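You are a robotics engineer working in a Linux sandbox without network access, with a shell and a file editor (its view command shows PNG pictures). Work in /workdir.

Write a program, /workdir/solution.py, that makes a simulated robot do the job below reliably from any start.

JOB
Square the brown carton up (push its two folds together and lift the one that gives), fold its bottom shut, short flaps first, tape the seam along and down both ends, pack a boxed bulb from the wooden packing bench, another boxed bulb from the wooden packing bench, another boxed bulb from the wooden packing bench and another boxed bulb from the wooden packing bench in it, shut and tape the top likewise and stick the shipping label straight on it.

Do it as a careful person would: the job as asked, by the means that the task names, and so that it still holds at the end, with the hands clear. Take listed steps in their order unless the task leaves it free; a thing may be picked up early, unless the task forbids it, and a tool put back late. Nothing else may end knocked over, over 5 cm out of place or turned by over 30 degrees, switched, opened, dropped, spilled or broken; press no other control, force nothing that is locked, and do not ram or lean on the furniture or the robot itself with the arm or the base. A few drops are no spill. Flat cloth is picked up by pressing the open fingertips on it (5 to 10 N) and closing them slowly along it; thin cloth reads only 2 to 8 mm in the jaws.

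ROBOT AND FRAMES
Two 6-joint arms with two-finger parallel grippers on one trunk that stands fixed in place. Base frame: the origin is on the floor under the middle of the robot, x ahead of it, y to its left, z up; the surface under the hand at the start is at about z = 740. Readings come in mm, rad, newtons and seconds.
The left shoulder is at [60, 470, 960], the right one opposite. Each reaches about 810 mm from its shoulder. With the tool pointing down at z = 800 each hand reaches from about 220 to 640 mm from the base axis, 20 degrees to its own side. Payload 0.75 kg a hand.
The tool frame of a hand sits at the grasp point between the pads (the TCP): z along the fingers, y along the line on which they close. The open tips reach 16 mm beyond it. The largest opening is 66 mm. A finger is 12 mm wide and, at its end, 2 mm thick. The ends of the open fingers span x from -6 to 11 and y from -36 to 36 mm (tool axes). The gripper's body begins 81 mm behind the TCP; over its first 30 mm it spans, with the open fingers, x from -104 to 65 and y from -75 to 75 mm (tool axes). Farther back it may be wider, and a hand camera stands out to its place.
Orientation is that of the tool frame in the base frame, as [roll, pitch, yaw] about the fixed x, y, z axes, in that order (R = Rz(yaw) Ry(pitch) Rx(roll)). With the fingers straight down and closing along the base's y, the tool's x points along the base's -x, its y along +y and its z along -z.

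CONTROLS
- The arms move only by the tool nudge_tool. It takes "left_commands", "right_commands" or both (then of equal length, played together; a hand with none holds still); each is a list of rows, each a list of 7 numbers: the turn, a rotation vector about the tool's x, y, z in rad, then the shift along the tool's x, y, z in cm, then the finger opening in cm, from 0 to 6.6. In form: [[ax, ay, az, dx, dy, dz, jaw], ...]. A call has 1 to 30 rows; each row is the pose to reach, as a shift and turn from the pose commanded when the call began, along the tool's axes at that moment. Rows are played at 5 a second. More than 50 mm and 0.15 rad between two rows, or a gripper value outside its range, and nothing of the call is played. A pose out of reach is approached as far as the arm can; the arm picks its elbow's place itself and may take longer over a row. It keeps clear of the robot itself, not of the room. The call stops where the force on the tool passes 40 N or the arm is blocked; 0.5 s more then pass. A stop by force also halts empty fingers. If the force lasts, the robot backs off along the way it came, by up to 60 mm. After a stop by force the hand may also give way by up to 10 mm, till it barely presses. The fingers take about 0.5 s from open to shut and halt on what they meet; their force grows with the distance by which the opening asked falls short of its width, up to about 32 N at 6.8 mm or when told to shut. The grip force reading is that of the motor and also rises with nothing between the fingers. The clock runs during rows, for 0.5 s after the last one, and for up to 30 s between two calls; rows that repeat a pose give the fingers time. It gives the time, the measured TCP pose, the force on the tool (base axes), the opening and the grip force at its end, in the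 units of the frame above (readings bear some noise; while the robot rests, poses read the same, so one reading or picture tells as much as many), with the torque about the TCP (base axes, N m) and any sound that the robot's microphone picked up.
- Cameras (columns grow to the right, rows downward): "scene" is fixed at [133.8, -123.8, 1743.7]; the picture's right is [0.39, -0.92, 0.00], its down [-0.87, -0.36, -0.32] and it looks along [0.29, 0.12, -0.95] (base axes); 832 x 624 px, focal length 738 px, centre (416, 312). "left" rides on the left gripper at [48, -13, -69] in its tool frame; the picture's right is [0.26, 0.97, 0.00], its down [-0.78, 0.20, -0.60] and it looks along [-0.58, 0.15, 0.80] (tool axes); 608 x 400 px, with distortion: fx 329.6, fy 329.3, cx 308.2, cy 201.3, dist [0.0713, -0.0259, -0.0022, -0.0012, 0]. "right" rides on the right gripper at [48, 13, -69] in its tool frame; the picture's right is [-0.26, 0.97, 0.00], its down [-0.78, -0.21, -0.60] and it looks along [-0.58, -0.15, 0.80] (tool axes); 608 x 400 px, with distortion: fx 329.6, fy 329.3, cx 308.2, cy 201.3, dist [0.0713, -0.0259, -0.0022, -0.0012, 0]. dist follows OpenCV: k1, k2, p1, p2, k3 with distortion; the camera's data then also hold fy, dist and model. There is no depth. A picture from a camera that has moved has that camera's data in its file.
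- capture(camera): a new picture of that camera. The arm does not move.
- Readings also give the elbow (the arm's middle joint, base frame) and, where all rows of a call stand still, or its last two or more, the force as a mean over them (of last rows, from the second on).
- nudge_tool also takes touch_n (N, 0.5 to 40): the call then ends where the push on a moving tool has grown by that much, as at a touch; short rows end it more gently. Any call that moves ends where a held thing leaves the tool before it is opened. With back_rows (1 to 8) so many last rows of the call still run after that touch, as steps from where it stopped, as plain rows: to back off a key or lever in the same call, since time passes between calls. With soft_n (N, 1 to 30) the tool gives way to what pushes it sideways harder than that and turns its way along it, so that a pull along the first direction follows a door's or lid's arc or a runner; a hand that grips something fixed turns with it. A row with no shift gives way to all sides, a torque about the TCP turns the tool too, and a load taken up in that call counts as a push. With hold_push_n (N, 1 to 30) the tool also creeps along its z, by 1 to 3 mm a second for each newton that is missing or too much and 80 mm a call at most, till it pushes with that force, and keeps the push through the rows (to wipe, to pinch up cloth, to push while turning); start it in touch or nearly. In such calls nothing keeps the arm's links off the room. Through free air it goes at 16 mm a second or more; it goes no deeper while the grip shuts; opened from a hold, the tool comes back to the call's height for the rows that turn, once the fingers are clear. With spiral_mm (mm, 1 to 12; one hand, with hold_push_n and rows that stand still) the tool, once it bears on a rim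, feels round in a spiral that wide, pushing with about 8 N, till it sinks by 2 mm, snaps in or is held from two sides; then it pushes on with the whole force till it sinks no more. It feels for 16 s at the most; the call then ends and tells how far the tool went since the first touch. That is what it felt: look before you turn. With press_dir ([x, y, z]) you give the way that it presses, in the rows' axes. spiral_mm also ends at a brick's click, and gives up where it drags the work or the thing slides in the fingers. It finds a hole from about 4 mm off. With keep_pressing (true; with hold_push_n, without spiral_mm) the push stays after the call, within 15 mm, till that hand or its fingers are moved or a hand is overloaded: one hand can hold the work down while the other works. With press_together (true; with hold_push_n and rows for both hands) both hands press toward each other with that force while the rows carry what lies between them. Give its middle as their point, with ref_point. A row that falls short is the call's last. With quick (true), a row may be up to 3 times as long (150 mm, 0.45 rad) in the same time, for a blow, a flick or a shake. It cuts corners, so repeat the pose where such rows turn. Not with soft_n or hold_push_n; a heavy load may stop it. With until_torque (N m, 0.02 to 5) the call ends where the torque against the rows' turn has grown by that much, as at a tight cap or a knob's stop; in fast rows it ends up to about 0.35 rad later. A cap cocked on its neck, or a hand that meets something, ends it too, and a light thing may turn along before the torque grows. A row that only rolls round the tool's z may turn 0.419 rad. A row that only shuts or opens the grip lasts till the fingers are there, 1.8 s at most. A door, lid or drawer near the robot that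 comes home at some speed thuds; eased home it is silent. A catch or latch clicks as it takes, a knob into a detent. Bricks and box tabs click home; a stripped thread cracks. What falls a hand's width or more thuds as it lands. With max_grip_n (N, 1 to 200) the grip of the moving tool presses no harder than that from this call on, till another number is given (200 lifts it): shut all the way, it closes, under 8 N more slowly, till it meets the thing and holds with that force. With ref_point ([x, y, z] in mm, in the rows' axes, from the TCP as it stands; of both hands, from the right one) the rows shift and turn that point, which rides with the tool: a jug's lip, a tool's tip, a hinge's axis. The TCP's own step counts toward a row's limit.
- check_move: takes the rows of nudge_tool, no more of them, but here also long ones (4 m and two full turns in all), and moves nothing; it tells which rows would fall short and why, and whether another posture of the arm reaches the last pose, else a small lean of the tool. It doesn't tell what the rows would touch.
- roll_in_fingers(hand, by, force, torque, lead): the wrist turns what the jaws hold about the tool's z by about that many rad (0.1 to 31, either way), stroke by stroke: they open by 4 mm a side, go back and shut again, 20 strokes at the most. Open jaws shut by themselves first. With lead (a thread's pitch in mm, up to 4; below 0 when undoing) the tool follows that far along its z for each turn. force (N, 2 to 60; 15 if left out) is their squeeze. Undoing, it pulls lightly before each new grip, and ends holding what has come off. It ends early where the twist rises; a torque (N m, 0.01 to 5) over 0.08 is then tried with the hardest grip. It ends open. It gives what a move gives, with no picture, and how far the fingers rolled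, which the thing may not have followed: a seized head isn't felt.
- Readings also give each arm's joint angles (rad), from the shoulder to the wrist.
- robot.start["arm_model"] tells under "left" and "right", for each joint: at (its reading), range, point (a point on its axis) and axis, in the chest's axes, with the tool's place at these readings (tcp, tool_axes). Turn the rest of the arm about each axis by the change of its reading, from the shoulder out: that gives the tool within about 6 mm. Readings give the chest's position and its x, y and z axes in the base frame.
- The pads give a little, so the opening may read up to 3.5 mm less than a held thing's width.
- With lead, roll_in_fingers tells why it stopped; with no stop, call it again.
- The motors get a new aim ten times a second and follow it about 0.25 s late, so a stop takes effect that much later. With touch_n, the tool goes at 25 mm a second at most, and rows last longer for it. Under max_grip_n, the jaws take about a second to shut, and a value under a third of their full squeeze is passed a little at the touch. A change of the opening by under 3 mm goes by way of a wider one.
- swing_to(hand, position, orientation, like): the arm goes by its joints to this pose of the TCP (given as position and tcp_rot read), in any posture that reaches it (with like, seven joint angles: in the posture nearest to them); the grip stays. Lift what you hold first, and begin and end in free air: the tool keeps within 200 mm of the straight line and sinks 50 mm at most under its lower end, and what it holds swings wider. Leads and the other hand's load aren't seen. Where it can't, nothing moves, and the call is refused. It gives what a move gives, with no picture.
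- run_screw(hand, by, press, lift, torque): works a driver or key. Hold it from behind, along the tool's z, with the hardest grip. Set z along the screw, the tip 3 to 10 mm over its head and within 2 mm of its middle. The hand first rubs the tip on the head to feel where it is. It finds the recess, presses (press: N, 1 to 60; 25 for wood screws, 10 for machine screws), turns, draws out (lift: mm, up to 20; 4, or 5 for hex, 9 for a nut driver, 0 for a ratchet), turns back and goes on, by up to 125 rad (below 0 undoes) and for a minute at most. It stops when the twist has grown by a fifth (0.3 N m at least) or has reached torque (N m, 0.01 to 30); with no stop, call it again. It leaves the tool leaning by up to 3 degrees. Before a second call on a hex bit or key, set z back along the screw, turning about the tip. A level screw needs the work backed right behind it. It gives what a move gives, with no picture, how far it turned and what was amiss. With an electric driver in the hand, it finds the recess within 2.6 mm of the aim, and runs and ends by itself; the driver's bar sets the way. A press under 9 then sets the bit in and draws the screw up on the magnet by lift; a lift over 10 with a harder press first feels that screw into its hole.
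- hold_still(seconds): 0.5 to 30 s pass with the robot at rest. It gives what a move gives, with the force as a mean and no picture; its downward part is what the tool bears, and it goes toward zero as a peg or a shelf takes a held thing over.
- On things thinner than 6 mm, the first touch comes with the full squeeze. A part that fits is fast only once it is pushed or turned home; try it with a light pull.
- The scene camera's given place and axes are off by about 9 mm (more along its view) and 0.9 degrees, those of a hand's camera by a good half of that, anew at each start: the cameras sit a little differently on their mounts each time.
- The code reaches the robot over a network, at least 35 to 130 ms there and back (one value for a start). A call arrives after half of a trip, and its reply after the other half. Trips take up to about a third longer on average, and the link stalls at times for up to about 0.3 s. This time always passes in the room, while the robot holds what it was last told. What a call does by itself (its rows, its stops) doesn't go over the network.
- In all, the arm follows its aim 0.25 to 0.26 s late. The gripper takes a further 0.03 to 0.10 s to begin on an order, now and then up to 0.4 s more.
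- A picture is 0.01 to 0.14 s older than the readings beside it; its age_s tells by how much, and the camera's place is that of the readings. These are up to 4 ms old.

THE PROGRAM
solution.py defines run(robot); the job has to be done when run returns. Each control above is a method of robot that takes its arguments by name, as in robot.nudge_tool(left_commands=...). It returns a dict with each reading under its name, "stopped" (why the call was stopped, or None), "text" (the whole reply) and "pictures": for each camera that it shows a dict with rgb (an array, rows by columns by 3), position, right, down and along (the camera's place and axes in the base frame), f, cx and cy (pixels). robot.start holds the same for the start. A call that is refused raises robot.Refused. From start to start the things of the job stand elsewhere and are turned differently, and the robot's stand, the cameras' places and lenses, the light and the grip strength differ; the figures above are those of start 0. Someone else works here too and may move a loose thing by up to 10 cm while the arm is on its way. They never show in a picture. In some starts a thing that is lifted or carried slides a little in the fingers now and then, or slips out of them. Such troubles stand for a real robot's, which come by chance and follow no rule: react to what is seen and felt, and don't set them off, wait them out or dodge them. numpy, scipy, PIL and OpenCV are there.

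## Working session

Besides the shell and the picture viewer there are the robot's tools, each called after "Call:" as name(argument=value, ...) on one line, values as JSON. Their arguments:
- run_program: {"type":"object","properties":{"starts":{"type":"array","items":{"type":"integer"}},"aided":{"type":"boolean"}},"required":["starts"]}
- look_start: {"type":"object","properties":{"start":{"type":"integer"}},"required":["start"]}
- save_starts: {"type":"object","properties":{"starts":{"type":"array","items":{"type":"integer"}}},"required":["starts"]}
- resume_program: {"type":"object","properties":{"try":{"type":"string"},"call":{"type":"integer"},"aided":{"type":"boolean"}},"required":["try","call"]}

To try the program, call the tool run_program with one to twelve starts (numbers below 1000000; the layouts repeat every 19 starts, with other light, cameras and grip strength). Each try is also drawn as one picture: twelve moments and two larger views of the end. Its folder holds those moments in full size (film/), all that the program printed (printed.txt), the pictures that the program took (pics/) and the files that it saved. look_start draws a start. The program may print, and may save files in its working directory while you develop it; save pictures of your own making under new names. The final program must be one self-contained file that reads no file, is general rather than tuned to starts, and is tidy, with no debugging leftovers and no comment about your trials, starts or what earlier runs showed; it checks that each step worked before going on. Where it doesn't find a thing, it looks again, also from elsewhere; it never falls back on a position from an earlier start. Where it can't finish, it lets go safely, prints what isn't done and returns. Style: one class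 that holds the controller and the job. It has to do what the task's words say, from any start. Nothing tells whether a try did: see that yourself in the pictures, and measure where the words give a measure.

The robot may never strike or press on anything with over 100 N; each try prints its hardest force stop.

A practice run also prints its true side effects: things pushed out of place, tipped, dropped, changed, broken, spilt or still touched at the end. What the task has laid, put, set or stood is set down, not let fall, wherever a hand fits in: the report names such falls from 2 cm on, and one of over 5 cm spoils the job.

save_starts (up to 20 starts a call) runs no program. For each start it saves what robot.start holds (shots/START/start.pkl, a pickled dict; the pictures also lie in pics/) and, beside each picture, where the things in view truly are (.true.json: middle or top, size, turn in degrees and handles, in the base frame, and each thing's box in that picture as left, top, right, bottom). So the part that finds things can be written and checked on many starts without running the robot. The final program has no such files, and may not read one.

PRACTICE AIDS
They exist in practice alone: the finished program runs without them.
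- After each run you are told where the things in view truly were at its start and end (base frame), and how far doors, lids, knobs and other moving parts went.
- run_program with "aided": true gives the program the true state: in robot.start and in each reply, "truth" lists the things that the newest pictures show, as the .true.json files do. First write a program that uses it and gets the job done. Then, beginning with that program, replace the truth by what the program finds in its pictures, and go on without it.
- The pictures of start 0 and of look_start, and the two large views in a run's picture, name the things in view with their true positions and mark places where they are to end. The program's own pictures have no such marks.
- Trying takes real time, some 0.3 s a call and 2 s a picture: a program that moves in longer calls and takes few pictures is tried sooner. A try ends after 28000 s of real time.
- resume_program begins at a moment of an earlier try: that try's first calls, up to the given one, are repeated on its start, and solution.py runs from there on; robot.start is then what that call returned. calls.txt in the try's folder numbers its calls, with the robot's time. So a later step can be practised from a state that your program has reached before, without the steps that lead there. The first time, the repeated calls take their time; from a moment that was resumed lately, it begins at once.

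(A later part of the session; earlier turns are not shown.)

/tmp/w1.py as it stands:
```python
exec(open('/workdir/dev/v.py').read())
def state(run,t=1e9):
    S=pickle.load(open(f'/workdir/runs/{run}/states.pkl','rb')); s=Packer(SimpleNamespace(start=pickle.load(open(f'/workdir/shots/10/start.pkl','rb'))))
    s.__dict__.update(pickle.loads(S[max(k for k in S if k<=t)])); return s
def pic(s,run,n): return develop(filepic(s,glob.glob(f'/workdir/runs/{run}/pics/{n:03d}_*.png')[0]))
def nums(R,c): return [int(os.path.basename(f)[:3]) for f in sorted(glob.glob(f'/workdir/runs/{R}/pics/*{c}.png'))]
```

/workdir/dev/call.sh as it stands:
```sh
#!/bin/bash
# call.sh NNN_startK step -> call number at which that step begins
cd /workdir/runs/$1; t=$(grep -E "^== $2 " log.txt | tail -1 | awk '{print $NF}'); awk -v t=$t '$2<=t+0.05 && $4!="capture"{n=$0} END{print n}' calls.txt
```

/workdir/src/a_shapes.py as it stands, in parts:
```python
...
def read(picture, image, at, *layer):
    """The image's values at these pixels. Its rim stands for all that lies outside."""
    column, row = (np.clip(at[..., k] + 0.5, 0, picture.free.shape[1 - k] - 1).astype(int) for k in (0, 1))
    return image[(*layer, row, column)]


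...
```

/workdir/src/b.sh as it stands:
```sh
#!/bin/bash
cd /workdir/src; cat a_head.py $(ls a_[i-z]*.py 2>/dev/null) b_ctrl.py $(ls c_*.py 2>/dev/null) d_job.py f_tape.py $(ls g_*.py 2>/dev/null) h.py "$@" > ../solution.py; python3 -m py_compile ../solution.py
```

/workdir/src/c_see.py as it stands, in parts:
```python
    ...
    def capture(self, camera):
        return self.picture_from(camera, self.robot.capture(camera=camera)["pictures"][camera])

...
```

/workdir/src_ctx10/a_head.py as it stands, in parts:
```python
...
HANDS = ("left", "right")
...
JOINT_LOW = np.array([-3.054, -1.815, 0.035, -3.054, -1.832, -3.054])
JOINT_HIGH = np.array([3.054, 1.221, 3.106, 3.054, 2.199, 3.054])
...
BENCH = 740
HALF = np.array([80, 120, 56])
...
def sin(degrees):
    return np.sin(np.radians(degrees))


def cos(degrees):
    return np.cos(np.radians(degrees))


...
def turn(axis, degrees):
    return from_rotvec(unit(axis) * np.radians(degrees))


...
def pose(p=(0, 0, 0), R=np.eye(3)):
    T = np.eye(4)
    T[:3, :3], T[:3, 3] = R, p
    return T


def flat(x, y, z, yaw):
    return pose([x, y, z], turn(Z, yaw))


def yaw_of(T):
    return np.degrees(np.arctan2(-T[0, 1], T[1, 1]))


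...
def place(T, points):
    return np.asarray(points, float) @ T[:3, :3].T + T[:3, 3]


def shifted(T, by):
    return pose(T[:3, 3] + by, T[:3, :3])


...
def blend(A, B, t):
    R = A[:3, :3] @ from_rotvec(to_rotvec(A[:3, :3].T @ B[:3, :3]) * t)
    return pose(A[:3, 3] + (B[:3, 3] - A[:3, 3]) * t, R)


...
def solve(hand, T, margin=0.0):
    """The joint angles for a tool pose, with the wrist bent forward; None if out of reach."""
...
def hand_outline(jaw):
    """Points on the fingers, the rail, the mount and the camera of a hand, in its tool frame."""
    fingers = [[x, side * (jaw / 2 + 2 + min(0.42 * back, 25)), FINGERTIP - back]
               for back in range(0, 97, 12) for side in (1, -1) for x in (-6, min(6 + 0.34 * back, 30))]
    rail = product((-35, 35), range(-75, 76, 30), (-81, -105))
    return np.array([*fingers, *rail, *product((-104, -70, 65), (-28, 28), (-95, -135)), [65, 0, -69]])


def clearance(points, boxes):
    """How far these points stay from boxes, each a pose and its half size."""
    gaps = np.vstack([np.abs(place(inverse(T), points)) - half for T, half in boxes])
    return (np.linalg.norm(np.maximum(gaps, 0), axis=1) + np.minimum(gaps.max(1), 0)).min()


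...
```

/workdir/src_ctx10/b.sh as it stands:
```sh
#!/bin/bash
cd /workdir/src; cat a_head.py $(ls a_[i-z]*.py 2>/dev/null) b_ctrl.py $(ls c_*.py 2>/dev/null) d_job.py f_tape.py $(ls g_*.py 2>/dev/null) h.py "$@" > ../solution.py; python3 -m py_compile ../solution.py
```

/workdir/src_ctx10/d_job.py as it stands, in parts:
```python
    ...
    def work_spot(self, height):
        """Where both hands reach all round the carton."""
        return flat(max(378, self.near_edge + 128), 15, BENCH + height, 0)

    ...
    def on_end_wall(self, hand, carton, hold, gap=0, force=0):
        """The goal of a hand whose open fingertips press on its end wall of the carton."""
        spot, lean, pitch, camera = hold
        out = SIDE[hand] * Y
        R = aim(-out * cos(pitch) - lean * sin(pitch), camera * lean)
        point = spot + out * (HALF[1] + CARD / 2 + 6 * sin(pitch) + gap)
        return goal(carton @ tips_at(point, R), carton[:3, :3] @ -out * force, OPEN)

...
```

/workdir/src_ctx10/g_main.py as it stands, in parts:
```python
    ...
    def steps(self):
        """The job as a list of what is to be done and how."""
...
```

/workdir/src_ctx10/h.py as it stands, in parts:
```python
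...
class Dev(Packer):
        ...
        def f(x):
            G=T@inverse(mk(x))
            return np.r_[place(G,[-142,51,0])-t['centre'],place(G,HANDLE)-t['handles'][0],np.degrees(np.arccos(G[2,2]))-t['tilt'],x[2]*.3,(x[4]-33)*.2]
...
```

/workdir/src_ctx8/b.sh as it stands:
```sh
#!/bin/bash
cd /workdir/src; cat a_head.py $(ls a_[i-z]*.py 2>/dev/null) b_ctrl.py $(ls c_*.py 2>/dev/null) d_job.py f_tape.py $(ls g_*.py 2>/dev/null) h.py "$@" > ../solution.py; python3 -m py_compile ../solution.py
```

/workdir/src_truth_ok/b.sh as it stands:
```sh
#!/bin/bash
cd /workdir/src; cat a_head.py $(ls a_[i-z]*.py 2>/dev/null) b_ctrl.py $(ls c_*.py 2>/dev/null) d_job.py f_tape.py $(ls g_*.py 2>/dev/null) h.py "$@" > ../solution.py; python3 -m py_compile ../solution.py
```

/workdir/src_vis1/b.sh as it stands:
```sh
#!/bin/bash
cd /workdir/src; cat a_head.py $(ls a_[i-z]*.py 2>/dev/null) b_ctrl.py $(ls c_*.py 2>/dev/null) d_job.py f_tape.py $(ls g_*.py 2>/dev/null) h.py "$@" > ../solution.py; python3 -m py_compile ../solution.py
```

```bash
cd /workdir; for k in 15 35; do echo "#$k"; awk '/^== 11/,0' runs/081_start$k/log.txt | grep -v "hover" | cut -c1-170 | head -24; done; echo '#4'; awk '/^== 5/,0' runs/081_start4/log.txt | cut -c1-170 | head -24
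```

```text
#15
== 11 turn the carton over 786.5
   T: carton[288 13 876]y-90t90
   locate carton (365 14 0) z 876 d [-13 -1] [0 0 90 90 90 90] fit 0.78 1271
   locate carton (389 -187 91) z 876 d [3 41] [0 0 90 90 90 90] fit 0.47 896
   T: carton[346 16 906]y-96t180 ftf=0
   locate carton (342 17 -6) z 822 d [-36 2] [0 0 90 90 90 90] fit 0.77 1021
   locate carton (309 15 -3) z 876 d [-56 2] [0 0 90 90 90 90] fit 0.37 1160
== 12 turn the carton over 842.8
   T: btf=0
UNREACHABLE right 2 19 [316 -118 876] [ 0.47  0.66 -0.58] wrist 275.0
RETREAT <run_path>.Mishap: a pose is out of reach ['roll_carton:1135', 'carry:1109', 'together:587', 'follow:580', 'play:1638', 'play:542']
   T: carton[340 31 906]y-95t180
   locate carton (494 -56 -6) z 798 d [116 -71] [0 0 90 90 90 90] fit 0.39 1226
   locate carton (338 34 -5) z 822 d [-4 16] [0 0 90 90 90 90] fit 0.76 1021
   T: btf=-1
UNREACHABLE right 2 19 [312 -103 876] [ 0.46  0.67 -0.58] wrist 285.0
RETREAT <run_path>.Mishap: a pose is out of reach ['roll_carton:1135', 'carry:1109', 'together:587', 'follow:580', 'play:1638', 'play:542']
   T: carton[334 46 906]y-96t180
   locate carton (382 95 -6) z 798 d [4 80] [0 0 90 90 90 90] fit 0.35 1412
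   locate carton (331 46 -5) z 822 d [-7 12] [0 0 90 90 90 90] fit 0.76 1025
t946.7 carry:1109 l [335 182 877] e[-66 30 38] F[2 12 -3] j66.0 | r [309 -97 874] e[-92 25 35] F[-2 -12 -4] j65.6
   >> right hand out of reach, approached as far as the arm can: row 4 (row 4: joint 4 at its end (1 is at the shoulder); short by 10.0 mm and 0.087 rad)
RETREAT <run_path>.Mishap: the arm was stopped ['roll_carton:1135', 'carry:1109', 'together:587', 'follow:580', 'play:1638', 'play:556']
t958.0 draw_back:1447 r [292 -112 979] e[-1 0 -87] F[1 0 -1] j65.6
#35
== 11 turn the carton over 727.0
   T: carton[295 12 876]y-90t90
   locate carton (378 14 0) z 876 d [-6 -1] [0 0 90 90 90 90] fit 0.78 1216
   locate carton (417 -109 90) z 876 d [8 119] [0 0 90 90 90 90] fit 0.45 1015
   T: carton[379 13 905]y-93t180 ftf=0
   locate carton (380 14 -3) z 822 d [-4 -1] [0 0 90 90 90 90] fit 0.83 1065
   locate carton (321 2 -3) z 876 d [-57 -13] [0 0 90 90 90 90] fit 0.39 1185
== 12 turn the carton over 783.0
UNREACHABLE right 3 6 [351 -123 845] [ 0.53  0.68 -0.5 ] wrist 280.0
RETREAT <run_path>.Mishap: a pose is out of reach ['roll_carton:1135', 'carry:1107', 'together:587', 'follow:580', 'play:1638', 'play:542']
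   locate carton (381 17 -3) z 822 d [0 3] [0 0 90 90 90 90] fit 0.8 1066
   locate carton (381 17 -3) z 822 d [0 3] [0 0 90 90 90 90] fit 0.8 1066
UNREACHABLE right 2 6 [351 -121 845] [ 0.53  0.68 -0.5 ] wrist 282.0
RETREAT <run_path>.Mishap: a pose is out of reach ['roll_carton:1135', 'carry:1107', 'together:587', 'follow:580', 'play:1638', 'play:542']
   locate carton (381 17 -3) z 822 d [0 0] [0 0 90 90 90 90] fit 0.81 1061
   locate carton (381 17 -3) z 822 d [0 0] [0 0 90 90 90 90] fit 0.81 1061
UNREACHABLE right 2 6 [352 -121 845] [ 0.53  0.68 -0.5 ] wrist 282.0
RETREAT <run_path>.Mishap: a pose is out of reach ['roll_carton:1135', 'carry:1107', 'together:587', 'follow:580', 'play:1638', 'play:542']
   locate carton (381 17 -3) z 822 d [0 0] [0 0 90 90 90 90] fit 0.81 1063
   locate carton (381 17 -3) z 822 d [0 0] [0 0 90 90 90 90] fit 0.81 1063
UNREACHABLE right 2 6 [352 -121 845] [ 0.53  0.68 -0.5 ] wrist 282.0
RETREAT <run_path>.Mishap: a pose is out of reach ['roll_carton:1135', 'carry:1107', 'together:587', 'follow:580', 'play:1638', 'play:542']
ABORT SystemError('too many retreats')

#4
== 5 square the carton up 204.1
   hover likeliest:1689 46 [0 0] far 46 [0 0]
   T: carton[401 -49 742]y-93t0
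   T: rbf=0 rtf=0
   locate blank_ (393 -121 -2) z 740 d [8 -11] [] fit 0.99 593
   locate blank_ (393 -121 -2) z 740 d [6 92] [] fit 0.99 593
   hover likeliest:1689 65 [0 0] far 65 [0 0]
   T: btf=-1 carton[384 -60 742]y-104t0 lbf=1 lw=87 rbf=-1
   T: ltf=8
   locate carton (376 -61 -14) z 822 d [-9 -31] [2 0 0 0 0 0] fit 0.71 1122
   locate blank_ (406 -95 2) z 740 d [21 15] [] fit 0.36 565
== 6 stand the carton on end 276.6
   hover likeliest:1689 90 [4 4] far 90 [4 4]
   T: carton[320 9 860]y-91t62 fbf=1 lw=90
   locate carton (365 15 -1) z 876 d [-13 0] [1 0 -25 23 0 -3] fit 0.53 1537
   locate carton (472 19 1) z 822 d [97 80] [2 0 0 0 0 0] fit 0.42 1155
   locate carton (370 15 -4) z 876 d [-8 0] [2 0 0 25 0 0] fit 0.44 1652
   locate carton (360 15 1) z 822 d [-16 77] [1 0 0 0 0 0] fit 0.44 1119
   locate carton (370 16 -4) z 876 d [-8 1] [3 0 -21 -4 0 -1] fit 0.53 1765
   locate carton (438 19 1) z 822 d [63 80] [2 0 0 0 0 0] fit 0.43 1208
RETREAT <run_path>.Mishap: it is not to be seen ['see_carton:1490', 'find_carton:844', 'find:1673', 'find:832']
   locate carton (369 16 -4) z 876 d [-9 1] [2 0 -12 26 0 10] fit 0.5 1534
   locate carton (472 19 1) z 822 d [96 80] [2 0 0 0 0 0] fit 0.42 1149
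   locate carton (367 15 -2) z 876 d [-11 0] [1 0 -25 24 0 39] fit 0.53 1604
```

```bash
cd /workdir; for k in 4 5 8 11 12 13 15 18 25 35; do echo "#$k $(grep -m1 bench runs/081_start$k/log.txt | cut -c1-40)"; awk '/^== 5/,/^== 7/' runs/081_start$k/log.txt | grep -E "T:|locate carton" | cut -c1-130 | tail -6; done
```

```text
#4   bench 200 397 blank (387 -212 0) label
   locate carton (366 15 -1) z 876 d [-12 0] [1 0 -25 23 -1 -3] fit 0.52 1538
   locate carton (496 19 1) z 822 d [120 81] [2 0 0 0 0 0] fit 0.44 1175
   locate carton (366 16 -2) z 876 d [-12 1] [3 0 -26 24 0 -2] fit 0.5 1637
   locate carton (359 19 -2) z 822 d [-17 80] [1 0 0 0 0 0] fit 0.44 1096
   locate carton (366 15 -2) z 876 d [-12 0] [1 0 -18 24 0 -2] fit 0.55 1813
   locate carton (496 -53 -2) z 822 d [120 8] [2 0 0 0 0 0] fit 0.45 1027
#5   bench 259 437 blank (404 -180 -17) lab
   T: rbf=0 rtf=0
   T: carton[404 -22 742]y-93t0 lw=84
   locate carton (402 -47 -3) z 822 d [3 -17] [3 0 0 0 0 0] fit 0.71 1130
   T: carton[312 18 876]y-88t90 lw=88
   locate carton (382 15 -3) z 876 d [-5 0] [2 0 3 -11 -1 0] fit 0.7 1680
   locate carton (434 15 -2) z 822 d [32 63] [2 0 0 0 0 0] fit 0.42 1148
#8   bench 259 436 blank (392 -192 7) label
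   T: rbf=0 rtf=0
   T: carton[400 -22 742]y-92t0 lw=84
   locate carton (397 -45 -2) z 822 d [-1 -15] [3 0 0 0 0 0] fit 0.7 1052
   T: carton[313 17 876]y-89t90 lw=90
   locate carton (392 13 0) z 876 d [6 -2] [0 0 -1 -2 2 0] fit 0.83 1521
   locate carton (390 -23 -2) z 822 d [-7 22] [3 0 0 0 0 0] fit 0.39 1072
#11   bench 253 439 blank (384 -200 16) labe
   T: rtf=0
   T: carton[395 -23 742]y-93t0 lw=84
   locate carton (389 -45 -3) z 822 d [-4 -15] [3 0 0 0 0 0] fit 0.78 1070
   T: carton[308 17 876]y-89t90 lw=89
   locate carton (385 16 1) z 876 d [5 1] [1 0 0 -3 -1 2] fit 0.87 1441
   locate carton (348 -55 -0) z 822 d [-41 -10] [2 0 0 0 0 0] fit 0.39 991
#12   bench 256 340 blank (382 -236 16) labe
   T: rbf=0 rtf=0
   T: carton[402 -50 742]y-94t0 lw=83
   locate carton (399 -71 -4) z 822 d [2 -20] [3 0 0 0 0 0] fit 0.74 1012
   T: carton[310 14 876]y-89t90 fbf=1 lw=89
   locate carton (390 14 1) z 876 d [6 -1] [1 0 0 -3 1 2] fit 0.79 1527
   locate carton (391 -58 -0) z 822 d [-7 13] [2 0 0 0 0 0] fit 0.47 972
#13   bench 259 440 blank (407 -196 10) labe
   T: rbf=0 rtf=0
   T: carton[398 -26 742]y-93t0 lw=84
   locate carton (398 -44 -3) z 822 d [-1 -14] [3 0 0 0 0 0] fit 0.76 1008
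   T: carton[309 14 876]y-90t90 lw=90
   locate carton (391 15 0) z 876 d [5 0] [2 0 3 -3 1 2] fit 0.79 1550
   locate carton (390 -50 -1) z 822 d [-8 -6] [4 0 0 0 0 0] fit 0.39 1013
#15   bench 199 391 blank (388 -217 0) label
   T: btf=-3 carton[377 -56 742]y-105t0 lbf=1 lw=88 rbf=-1
   T: ltf=9
   locate carton (373 -61 -15) z 822 d [-12 -31] [3 0 0 0 0 0] fit 0.65 1125
   T: carton[302 13 876]y-90t90 fbf=1 lw=90
   locate carton (381 12 0) z 876 d [3 -3] [0 0 4 -1 1 2] fit 0.78 1577
   locate carton (419 -59 -3) z 822 d [47 2] [2 0 0 0 0 0] fit 0.37 1103
#18   bench 199 392 blank (394 -214 1) label
   T: rbf=0 rtf=0
   T: btf=-1 carton[381 -57 742]y-105t0 lbf=1 ltf=8 lw=88 rbf=-1
   locate carton (379 -62 -14) z 822 d [-6 -32] [3 0 0 0 0 0] fit 0.73 1111
   T: carton[299 12 876]y-91t90 fbf=1 lw=90
   locate carton (381 14 0) z 876 d [3 -1] [1 0 3 -1 1 -1] fit 0.79 1530
   locate carton (501 -57 -2) z 822 d [121 5] [2 0 0 0 0 0] fit 0.39 1119
#25   bench 250 339 blank (377 -279 6) label
   T: rbf=0 rtf=0
   T: carton[400 -41 742]y-92t0 lw=84
   locate carton (394 -61 -2) z 822 d [4 -10] [3 0 0 0 0 0] fit 0.69 1117
   T: carton[308 17 876]y-89t90 lw=88
   locate carton (383 15 1) z 876 d [4 0] [0 0 0 -2 2 0] fit 0.78 1479
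   locate carton (419 24 0) z 822 d [26 85] [4 0 0 0 0 0] fit 0.44 1128
#35   bench 256 342 blank (433 -304 10) labe
   T: rbf=0 rtf=0
   T: carton[400 -46 742]y-93t0 lw=84
   locate carton (400 -60 -3) z 822 d [3 -12] [2 0 0 0 0 0] fit 0.79 1088
   T: carton[308 13 876]y-89t90 lw=89
   locate carton (392 14 1) z 876 d [7 -1] [-1 0 -1 -3 2 -3] fit 0.84 1434
   locate carton (396 48 -2) z 822 d [-3 108] [3 0 0 0 0 0] fit 0.49 1149
```

```bash
cd /workdir; cat > /tmp/a.py <<'E'
exec(open('/tmp/w1.py').read())
s=state('081_start15',850)
def path_of(s,start,below,above,phi,pitch,r=21):
    corners = np.array([[x, 0, z] for x in (-HALF[0] - 2, HALF[0] + 2) for z in (-below, above)])
    level = flat(0, 0, 0, yaw_of(start))[:3, :3].T @ start[:3, :3]
    end = s.work_spot(0) @ pose(R=turn(Y, 90) @ level)
    def standing(t, clearance):
        carton = blend(start, end, t)
        return shifted(carton, (BENCH + clearance - place(carton, corners)[:, 2].min()) * Z)
    lean=Z*cos(phi)-X*sin(phi)
    return [start, *[standing(t, 18) for t in np.linspace(0, 1, 10)], standing(1, 0)],(level.T@(r*lean),level.T@lean,pitch,1)
np.set_printoptions(precision=2)
for x,yaw in ((378,0),(342,-6)):
  start=flat(x,15,822,yaw)@pose(R=turn(Y,90))
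  path,hold=path_of(s,start,136,58,45,45)
  for c in [shifted(path[0],70*Z)]+path[::2]+[shifted(path[-1],70*Z)]:
    print(x,c[:3,3].round(),*[solve(h,s.on_end_wall(h,c,hold)[0],-.3) for h in HANDS], (s.on_end_wall('right',c,hold)[0]@pose(-200*Z))[:3,3].round())
E
python3 /tmp/a.py
```

```text
378 [378.  15. 892.] [ 0.73  0.08  2.42  2.67  0.43 -0.64] [ 0.81  0.13  2.34  2.81  0.39 -0.72] [ 255. -264. 1015.]
378 [378.  15. 822.] [ 0.73  0.33  2.44  2.84  0.69 -0.83] [ 0.81  0.36  2.36  2.93  0.64 -0.86] [ 255. -264.  945.]
378 [378.  15. 849.] [ 0.68  0.2   2.37  2.4   0.45 -0.31] [ 0.76  0.24  2.29  2.49  0.4  -0.34] [ 278. -264.  991.]
378 [378.  15. 858.] [0.57 0.2  2.18 1.4  0.53 0.84] [0.65 0.24 2.11 1.39 0.48 0.91] [ 333. -264. 1026.]
378 [378.  15. 855.] [0.49 0.32 1.97 1.08 0.83 1.33] [0.55 0.36 1.91 1.08 0.8  1.4 ] [ 393. -264. 1028.]
378 [378.  15. 841.] [0.42 0.52 1.75 1.01 1.13 1.59] [0.49 0.55 1.69 1.03 1.1  1.65] [ 451. -264.  998.]
378 [378.  15. 816.] [0.38 0.76 1.53 1.03 1.39 1.79] [0.44 0.79 1.47 1.05 1.37 1.84] [ 501. -264.  939.]
378 [378.  15. 868.] [0.38 0.65 1.53 1.01 1.45 1.89] [0.44 0.68 1.47 1.04 1.42 1.94] [ 501. -264.  991.]
342 [342.  15. 892.] [ 0.72  0.05  2.46  2.47  0.48 -0.52] [ 1.04  0.06  2.44 -2.75  0.43 -1.22] [ 191. -249. 1015.]
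342 [342.  15. 822.] [ 0.72  0.31  2.48  2.69  0.73 -0.78] [ 1.04  0.32  2.46 -2.89  0.7  -1.06] [ 191. -249.  945.]
342 [346.  15. 849.] [ 0.66  0.18  2.4   2.26  0.52 -0.26] [ 0.94  0.17  2.4   3.11  0.38 -0.76] [ 220. -252.  993.]
342 [354.  15. 858.] [0.57 0.2  2.21 1.43 0.59 0.75] [0.75 0.16 2.22 1.49 0.35 0.93] [ 289. -257. 1031.]
342 [362.  15. 855.] [0.48 0.33 1.99 1.11 0.86 1.26] [0.6  0.29 1.99 1.1  0.72 1.44] [ 365. -260. 1034.]
342 [370.  15. 841.] [0.42 0.52 1.77 1.03 1.14 1.56] [0.5  0.51 1.75 1.04 1.07 1.66] [ 438. -263. 1002.]
342 [378.  15. 816.] [0.38 0.76 1.53 1.03 1.39 1.79] [0.44 0.79 1.47 1.05 1.37 1.84] [ 501. -264.  939.]
342 [378.  15. 868.] [0.38 0.65 1.53 1.01 1.45 1.89] [0.44 0.68 1.47 1.04 1.42 1.94] [ 501. -264.  991.]
```

```bash
cd /workdir; for k in 5 8 11 13 15 18 25 35; do echo "#$k $(awk '/^== 11/,/^== 13/' runs/081_start$k/log.txt | grep -E "locate carton" | awk '$(NF-1)>0.6' | cut -c18-62 | head -3 | tr '\n' ' ')"; done; cat > /tmp/b.py <<'E'
exec(open('/tmp/a.py').read().split('for x,yaw')[0])
def marg(q): return -1 if q is None else min((q-JOINT_LOW).min(),(JOINT_HIGH-q).min(),q[4],(q[2]-.2)/2)
for name,R0,z,(b,a) in (('first',np.eye(3),876,(136,58)),('second',turn(Y,90),822,(136,58))):
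  print(name)
  for phi in (25,35,45):
    row=[]
    for pitch in (25,30,35,40,45,50):
      m=9; low=999; far=0
      for x,y,yaw in product((345,395),(0,30),(-7,7)):
        path,hold=path_of(s,flat(x,y,z,yaw)@pose(R=R0),b,a,phi,pitch)
        for c,gap in [(shifted(path[0],70*Z),35)]+[(p,0) for p in path]+[(shifted(path[-1],70*Z),35)]:
          for h in HANDS:
            T=s.on_end_wall(h,c,hold,gap)[0]; m=min(m,marg(solve(h,T,-.3))); P=place(T,hand_outline(66)); low=min(low,P[:,2].min()-740)
            if h=='right': P=np.r_[P,place(T,[[35*cos(k),35*sin(k),-200] for k in range(0,360,45)])]; far=max(far,(P[:,0]-(P[:,2]-740)*.36).max())
      row.append(f'{pitch}: {m:.2f} {low:.0f} {far:.0f}')
    print(phi,' | '.join(row))
E
python3 /tmp/b.py
```

```text
#5 (379 15 0) z 876 d [-8 0] [0 0 90 90 90 90] f (385 15 -2) z 822 d [-2 0] [0 0 90 90 90 90]  (382 14 -2) z 798 d [-5 -1] [0 0 90 90 90 90] 
#8 (377 14 0) z 876 d [-10 -1] [0 0 90 90 90 90] (367 16 0) z 822 d [-19 1] [0 0 90 90 90 90]  (393 13 1) z 798 d [6 -2] [0 0 90 90 90 90] f 
#11 (372 15 -0) z 876 d [-9 0] [0 0 90 90 90 90]  (372 16 -2) z 822 d [-9 1] [0 0 90 90 90 90]  (381 15 0) z 798 d [0 0] [0 0 90 90 90 90] fi 
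#13 (416 -229 52) z 876 d [0 1] [0 0 90 90 90 90] (416 -229 52) z 876 d [0 0] [0 0 90 90 90 90] (416 -229 52) z 876 d [0 0] [0 0 90 90 90 90] 
#15 (365 14 0) z 876 d [-13 -1] [0 0 90 90 90 90] (342 17 -6) z 822 d [-36 2] [0 0 90 90 90 90] (338 34 -5) z 822 d [-4 16] [0 0 90 90 90 90] 
#18 (370 13 0) z 876 d [-8 -2] [0 0 90 90 90 90]  (370 13 -0) z 822 d [-8 -2] [0 0 90 90 90 90] (368 15 -1) z 798 d [-10 0] [0 0 90 90 90 90] 
#25 (372 15 -0) z 876 d [-6 0] [0 0 90 90 90 90]  (364 14 -1) z 822 d [-15 -1] [0 0 90 90 90 90 (362 14 2) z 798 d [-16 -1] [0 0 90 90 90 90] 
#35 (378 14 0) z 876 d [-6 -1] [0 0 90 90 90 90]  (380 14 -3) z 822 d [-4 -1] [0 0 90 90 90 90] (381 17 -3) z 822 d [0 3] [0 0 90 90 90 90] f 
first
25 25: 0.35 27 483 | 30: 0.33 31 489 | 35: 0.31 34 494 | 40: 0.25 38 502 | 45: 0.11 41 511 | 50: 0.02 45 520
35 25: 0.41 38 477 | 30: 0.33 43 482 | 35: 0.20 48 487 | 40: 0.02 53 491 | 45: -0.07 58 494 | 50: -0.05 62 497
45 25: 0.25 44 468 | 30: 0.11 53 471 | 35: -0.06 62 474 | 40: -0.03 69 477 | 45: -0.03 69 480 | 50: -0.02 69 482
second
25 25: 0.28 3 492 | 30: 0.27 7 498 | 35: 0.25 10 503 | 40: 0.22 14 510 | 45: 0.17 17 520 | 50: 0.01 21 528
35 25: 0.35 14 486 | 30: 0.25 19 491 | 35: 0.13 24 495 | 40: -0.01 29 499 | 45: -0.08 34 503 | 50: -0.07 38 506
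45 25: 0.21 20 476 | 30: 0.08 29 480 | 35: -0.06 38 483 | 40: -0.04 45 486 | 45: -0.05 45 489 | 50: -0.07 45 491
```

```bash
cd /workdir; cat > /tmp/b.py <<'E'
exec(open('/tmp/a.py').read().split('for x,yaw')[0])
def marg(q): return -1 if q is None else min((q-JOINT_LOW).min(),(JOINT_HIGH-q).min(),q[4],(q[2]-.2)/2)
row_=[(pose([400,288,764]),[140,44,24])]
for name,R0,z,(b,a) in (('first',np.eye(3),876,(136,58)),('second',turn(Y,90),822,(136,58))):
  print(name)
  for phi in (25,30,35,45):
    row=[]
    for p0,p1 in ((30,45),(35,45),(30,55),(35,55),(40,55),(45,45)):
      m=9; low=999; far=0; cl=99
      for x,y,yaw in product((345,395),(0,30),(-7,7)):
        path,hold=path_of(s,flat(x,y,z,yaw)@pose(R=R0),b,a,phi,p0)
        L=[(shifted(path[0],70*Z),35),(path[0],20)]+[(p,0) for p in path]+[(path[-1],20),(shifted(path[-1],70*Z),35)]
        for (c,gap),p in zip(L,np.r_[p0,p0,p0,np.linspace(p0,p1,len(path)-2),p1,p1,p1]):
          for h in HANDS:
            T=s.on_end_wall(h,c,(*hold[:2],p,1),gap)[0]; m=min(m,marg(solve(h,T,-.3))); P=place(T,hand_outline(66)); low=min(low,P[:,2].min()-740); cl=min(cl,clearance(P,row_))
            if h=='right': P=np.r_[P,place(T,[[35*cos(k),35*sin(k),-200] for k in range(0,360,45)])]; far=max(far,(P[:,0]-(P[:,2]-740)*.36).max())
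      row.append(f'{p0}-{p1}: {m:.2f} {low:.0f} {cl:.0f} {far:.0f}')
    print(phi,' | '.join(row))
E
python3 /tmp/b.py
```

```text
first
25 30-45: 0.25 41 -7 511 | 35-45: 0.25 41 -7 511 | 30-55: 0.17 48 -0 527 | 35-55: 0.17 48 -0 527 | 40-55: 0.17 48 -0 527 | 45-45: 0.11 41 -7 511
30 30-45: 0.30 49 1 500 | 35-45: 0.30 49 1 500 | 30-55: 0.23 57 9 514 | 35-55: 0.23 57 9 514 | 40-55: 0.18 57 9 514 | 45-45: 0.03 49 1 500
35 30-45: 0.33 58 10 494 | 35-45: 0.20 58 10 494 | 30-55: 0.28 63 19 500 | 35-55: 0.20 63 19 500 | 40-55: 0.02 63 19 500 | 45-45: -0.07 58 10 494
45 30-45: 0.11 69 27 480 | 35-45: -0.06 69 27 480 | 30-55: 0.11 70 38 484 | 35-55: -0.06 70 38 484 | 40-55: -0.09 70 38 484 | 45-45: -0.06 69 27 480
second
25 30-45: 0.19 17 -23 520 | 35-45: 0.19 17 -23 520 | 30-55: 0.11 24 -16 536 | 35-55: 0.11 24 -16 536 | 40-55: 0.11 24 -16 536 | 45-45: 0.17 17 -23 520
30 30-45: 0.24 25 -14 508 | 35-45: 0.24 25 -14 508 | 30-55: 0.17 33 -5 523 | 35-55: 0.17 33 -5 523 | 40-55: 0.14 33 -5 523 | 45-45: -0.03 25 -14 508
35 30-45: 0.25 34 -10 503 | 35-45: 0.13 34 -10 503 | 30-55: 0.23 39 -2 509 | 35-55: 0.13 39 -2 509 | 40-55: -0.01 39 -2 509 | 45-45: -0.08 34 -10 503
45 30-45: 0.08 45 3 489 | 35-45: -0.06 45 3 489 | 30-55: 0.08 46 5 493 | 35-55: -0.06 46 14 493 | 40-55: -0.09 46 14 493 | 45-45: -0.07 45 3 489
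```

```bash
cd /workdir/src; cat > t3.py <<'E'
RESUME='081_start4'; MAXRETREAT=0; UNTIL=6; Dev.QUIET=False
_p=Dev.play
def play(s,steps,**kw):
    fn=[f.name for f in traceback.extract_stack()]
    if 'swing' in fn or s.folds is None or not ('square' in fn or 'carry' in fn): return _p(s,steps,**kw)
    for k in range(0,len(steps),8):
        _p(s,steps[k:k+8],**kw); s.capture('scene')
Dev.play=play
E
./b.sh t3.py; ../dev/call.sh 081_start4 5
```

```text
115 204.1 s hold_still
```

Call:
resume_program(try="081_start4", call=115, aided=true)

```text
start 4: the program ran to its end; ended at 328 s after 93 calls; force stops 0; side effects: none; picture: runs/084_start4/film.png
truly, at the start (base frame, mm): brown carton middle [390.0, -140.0, 742.0], turned -90.0 degrees; boxed bulb middle [464.0, 43.0, 764.0], turned -77.0 degrees; brown carton inside top [340.0, -140.0, 823.0], turned -90.0 degrees; boxed bulb middle [435.0, 164.0, 764.0], turned 5.0 degrees; boxed bulb middle [303.0, 70.0, 764.0], turned 3.0 degrees; boxed bulb middle [309.0, 165.0, 764.0], turned -4.0 degrees; shipping label middle [575.0, 115.0, 815.0], turned -90.0 degrees; brown carton left wall middle [390.0, -100.0, 748.0], turned to 2.0 degrees (shut 90.0, open 0.0); brown carton front top flap middle [486.0, -140.0, 742.0], turned to 0.0 degrees (shut 90.0, open 0.0); brown carton back wall middle [390.0, -300.0, 751.0], turned to 178.0 degrees (shut 90.0, open 0.0); brown carton left top flap middle [482.0, -100.0, 748.0], turned to 0.0 degrees (shut 90.0, open 0.0); brown carton front bottom flap middle [294.0, -140.0, 742.0], turned to 0.0 degrees (shut 90.0, open 0.0); brown carton left bottom flap middle [298.0, -100.0, 748.0], turned to 0.0 degrees (shut 90.0, open 0.0);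 brown carton back top flap middle [486.0, -300.0, 751.0], turned to 0.0 degrees (shut 90.0, open 0.0); brown carton back bottom flap middle [294.0, -300.0, 751.0], turned to 0.0 degrees (shut 90.0, open 0.0); carton leaflet middle [642.0, -190.0, 873.0], turned -90.0 degrees
truly, at the end (base frame, mm): brown carton middle [319.0, 8.0, 859.0], turned -91.0 degrees; boxed bulb middle [281.0, 345.0, 764.0], turned 90.0 degrees; brown carton inside top [368.0, 8.0, 942.0], turned -91.0 degrees; boxed bulb middle [354.0, 342.0, 764.0], turned 90.0 degrees; boxed bulb middle [429.0, 341.0, 764.0], turned 90.0 degrees; boxed bulb middle [499.0, 337.0, 764.0], turned -90.0 degrees; shipping label middle [575.0, 115.0, 815.0], turned -90.0 degrees; brown carton left bottom flap middle [350.0, 129.0, 980.0], turned to 1.2 degrees (shut 90.0, open 0.0); brown carton right bottom flap middle [345.0, -115.0, 980.0], turned to -1.0 degrees (shut 90.0, open 0.0); brown carton left wall middle [394.0, 129.0, 898.0], turned to 89.9 degrees (shut 90.0, open 0.0); brown carton right wall middle [389.0, -115.0, 898.0], turned to 89.9 degrees (shut 90.0, open 0.0); brown carton back bottom flap middle [418.0, 6.0, 1022.0], turned to 0.0 degrees (shut 90.0, open 0.0); brown carton front bottom flap middle [275.0, 9.0, 945.0], turned to 1.2 degrees (shut 90.0, open 0.0); brown carton back wall middle [464.0, 5.0, 937.0], turned to 90.1 degrees (shut 90.0, open 0.0); brown carton right top flap middle [433.0, -116.0, 817.0], turned to -0.0 degrees (shut 90.0, open 0.0); brown carton left top flap middle [437.0, 122.0, 817.0], turned to 7.8 degrees (shut 90.0, open 0.0)
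truly, parts that move: brown carton left wall turns from 90 (shut) to 0 (open) degrees: 2 at the start, 2 to 135 on the way, 89.9 at the end; brown carton front top flap turns from 90 (shut) to 0 (open) degrees: 0 at the start, 0 to 2.4 on the way, 2.4 at the end; brown carton back wall turns from 90 (shut) to 0 (open) degrees: 178 at the start, 45 to 178 on the way, 90.1 at the end; brown carton left top flap turns from 90 (shut) to 0 (open) degrees: 0 at the start, 0 to 8.2 on the way, 7.8 at the end; brown carton front bottom flap turns from 90 (shut) to 0 (open) degrees: 0 at the start, 0 to 2.1 on the way, 1.2 at the end; brown carton left bottom flap turns from 90 (shut) to 0 (open) degrees: 0 at the start, 0 to 1.3 on the way, 1.2 at the end; brown carton back top flap turns from 90 (shut) to 0 (open) degrees: 0 at the start, -13.6 to 0 on the way, -1.4 at the end; brown carton back bottom flap turns from 90 (shut) to 0 (open) degrees: 0 at the start, 0 to 0 on the way, 0 at the end
Trying to stand the carton on end: it is not to be seen
ABORT SystemError('too many retreats')
```

```bash
cd /workdir; awk '/^== 5/,0' runs/084_start4/log.txt | grep -v "locate\|hover" | sed 's/play:[0-9]* //' | cut -c1-150 | tail -62
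```

```text
   T: carton[395 -43 742]y-91t0
   T: rbf=0 rtf=0
t234.0 square:1068 l [393 115 841] e[0 0 -1] F[0 0 2] j0.0 | r [386 -339 846] e[-1 0 -1] F[0 1 2] j0.0
t237.3 square:1070 l [394 115 765] e[1 0 0] F[-1 1 1] j0.0 | r [386 -338 769] e[0 1 0] F[1 0 2] j0.0
t239.7 square:1071 l [393 96 753] e[0 -1 0] F[-3 7 1] j0.0 | r [388 -320 756] e[1 1 0] F[-3 -6 2] j0.0
t240.4 square:1072 l [385 101 753] e[0 -2 0] F[3 3 -1] j0.0 | r [386 -314 756] e[1 0 0] F[-1 -5 2] j0.0
t242.0 square:1074 l [382 107 752] e[-3 -4 2] F[-2 1 5] j0.0 | r [385 -325 754] e[0 -1 0] F[0 -1 7] j0.0
t242.8 square:1076 l [381 108 752] e[-4 -3 -1] F[0 -3 0] j0.0 | r [383 -325 755] e[-2 -1 -2] F[3 0 -3] j0.0
t244.9 square:1079 l [385 103 753] e[0 -2 0] F[-1 9 1] j0.0 | r [385 -312 761] e[0 -1 -3] F[0 -9 -4] j0.0
   T: carton[394 -34 743]y-91t1
t247.2 square:1079 l [386 102 755] e[1 -2 1] F[-1 26 1] j0.0 | r [387 -310 779] e[2 -1 0] F[-1 -26 0] j0.0
   T: carton[395 -34 742]y-91t0 lw=10
t249.4 square:1079 l [387 102 755] e[2 -3 2] F[0 17 3] j0.0 | r [387 -303 802] e[2 -2 -1] F[0 -15 0] j0.0
   T: carton[396 -34 742]y-91t0 lw=19
t251.3 square:1079 l [387 102 754] e[2 -2 3] F[-1 10 3] j0.0 | r [387 -295 823] e[2 -1 -2] F[1 -10 0] j0.0
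   T: lw=27
t253.5 square:1083 l [387 102 754] e[2 -2 2] F[-2 10 1] j0.0 | r [385 -250 880] e[1 4 2] F[1 -9 4] j0.0
   T: carton[395 -35 742]y-91t0 lw=52
t255.8 square:1083 l [388 102 753] e[3 -2 1] F[0 10 0] j0.0 | r [384 -196 909] e[1 8 5] F[-1 -8 12] j0.0
   T: carton[396 -36 742]y-92t0 lw=74
t257.8 square:1083 l [385 99 753] e[0 -5 2] F[-1 10 -1] j0.0 | r [380 -148 916] e[-2 7 3] F[-3 -10 14] j0.0
   T: carton[392 -41 743]y-92t0 label[575 115 816]y-90t0 ltf=4 lw=93
t259.1 square:1084 l [387 102 752] e[2 -2 0] F[-2 2 2] j0.0 | r [380 -145 915] e[-2 5 3] F[-4 -6 16] j0.0
   T: carton[393 -41 742]y-92t0 label[575 115 815]y-90t0 ltf=5 lw=94
t261.3 square:1085 l [384 187 851] e[-1 0 -2] F[2 -2 -2] j0.0
   T: ltf=6 lw=95
t262.4 square:1085 l [383 204 881] e[-2 0 -1] F[2 -1 -2] j0.0
   T: lw=96
t264.6 square:1086 r [373 -81 885] e[-9 3 -10] F[-3 -5 2] j0.0
   T: btf=-4 carton[388 -69 744]y-100t2 fbf=2 lw=129
t266.1 square:1086 r [380 -57 876] e[-2 -4 1] F[-9 -17 14] j0.0
   T: btf=-13 carton[381 -58 744]y-104t2 lbf=1 lw=135 rbf=-1
t271.9 square:1089 r [381 -119 902] e[-1 -1 -5] F[2 4 -1] j0.0
   T: btf=-1 carton[379 -61 742]y-105t0 lw=112
t274.2 square:1089 r [381 -193 904] e[-1 0 -4] F[2 2 0] j0.0
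   T: ltf=7 lw=89
t275.4 square:1089 r [381 -212 899] e[-2 -2 -4] F[1 3 -1] j0.0
   T: lw=88
t276.6 square:1090 r [383 -272 951] e[0 -1 -1] F[1 2 -1] j0.0
t280.4 work:1506 l [345 273 1047] e[0 0 -1] F[2 0 -2] j66.0 | r [344 -333 1049] e[0 0 1] F[0 0 -3] j66.0
== 6 stand the carton on end 281.5
t290.9 carry:1107 l [411 111 914] e[0 1 -3] F[1 0 1] j66.0 | r [323 -228 916] e[-2 -1 -1] F[1 0 2] j66.0
t294.4 carry:1109 l [406 95 846] e[-1 0 -1] F[-2 1 2] j66.0 | r [326 -212 847] e[-2 0 0] F[0 -1 3] j66.0
   T: fbf=1
t296.4 carry:1110 l [405 78 845] e[3 2 -2] F[1 12 2] j65.9 | r [336 -194 848] e[3 -1 1] F[-5 -13 -1] j65.9
   T: carton[380 -66 742]y-105t0 lw=90
t298.7 carry:1112 l [407 108 914] e[1 2 -5] F[4 8 -3] j65.9 | r [364 -169 932] e[1 -1 0] F[-2 -10 -3] j65.9
   T: carton[334 -33 834]y-100t35
t301.1 carry:1112 l [409 143 921] e[4 2 3] F[0 10 1] j65.9 | r [396 -138 925] e[1 -1 0] F[-3 -12 1] j66.0
   T: btf=-3 carton[309 -2 881]y-94t69 lw=92
t302.3 carry:1112 l [407 156 903] e[4 2 4] F[-2 11 3] j66.0 | r [404 -125 906] e[1 -2 6] F[-5 -14 7] j66.0
   T: btf=-5 carton[316 9 865]y-92t65 ltf=8
t304.5 carry:1113 l [402 158 880] e[-1 -1 -1] F[2 -1 -2] j66.0 | r [403 -129 880] e[0 0 0] F[2 1 -2] j66.0
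   T: btf=-1 carton[319 8 859]y-91t62 ftf=2 lw=90
t305.6 carry:1113 l [402 169 879] e[-1 0 -3] F[3 -1 -3] j66.0 | r [402 -139 878] e[-1 0 -3] F[2 2 -2] j66.0
t307.2 carry:1114 l [401 189 949] e[-2 0 -2] F[0 -1 -2] j66.0 | r [402 -159 948] e[-1 0 -3] F[0 0 -1] j66.0
t313.9 work:1506 l [338 313 1055] e[-1 -1 0] F[1 -1 -2] j66.0 | r [338 -284 1055] e[0 0 0] F[1 0 -2] j66.0
t320.2 work:1506 l [318 273 1069] e[0 -1 0] F[-2 1 -1] j66.0 | r [319 -245 1066] e[1 -1 -3] F[-2 -2 -1] j66.0
t326.9 work:1506 l [301 235 1079] e[1 -1 -4] F[-2 1 -3] j66.0 | r [300 -206 1080] e[1 0 -2] F[-1 -2 -1] j66.0
RETREAT <run_path>.Mishap: it is not to be seen ['see_carton:1493', 'find_carton:847', 'find:1676', 'find:835']
ABORT SystemError('too many retreats')
```

```bash
cd /workdir; ls runs/084_start4/pics | tail -42 | tr '\n' ' '; N=$(ls runs/084_start4/pics/*scene.png | sed 's/.*\///; s/_.*//' | tail -20 | head -17 | tr '\n' ' '); echo $N; python3 dev/m.py 084 4 0.72 200,60,700,480 $(echo $N | tr ' ' '\n' | sed -n '1p;3p;4p;5p;8p;9p;13p;14p' | sed 's/^0*//')
```

```text
197_left.json 197_left.png 198_right.json 198_right.png 199_scene.json 199_scene.png 202_scene.json 202_scene.png 204_scene.json 204_scene.png 206_scene.json 206_scene.png 208_scene.json 208_scene.png 210_scene.json 210_scene.png 212_scene.json 212_scene.png 214_scene.json 214_scene.png 216_scene.json 216_scene.png 218_scene.json 218_scene.png 221_left.json 221_left.png 222_right.json 222_right.png 223_scene.json 223_scene.png 226_left.json 226_left.png 227_right.json 227_right.png 228_scene.json 228_scene.png 231_left.json 231_left.png 232_right.json 232_right.png 233_scene.json 233_scene.png 181 183 185 188 190 192 194 199 202 204 206 208 210 212 214 216 218
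(1440, 604)
```

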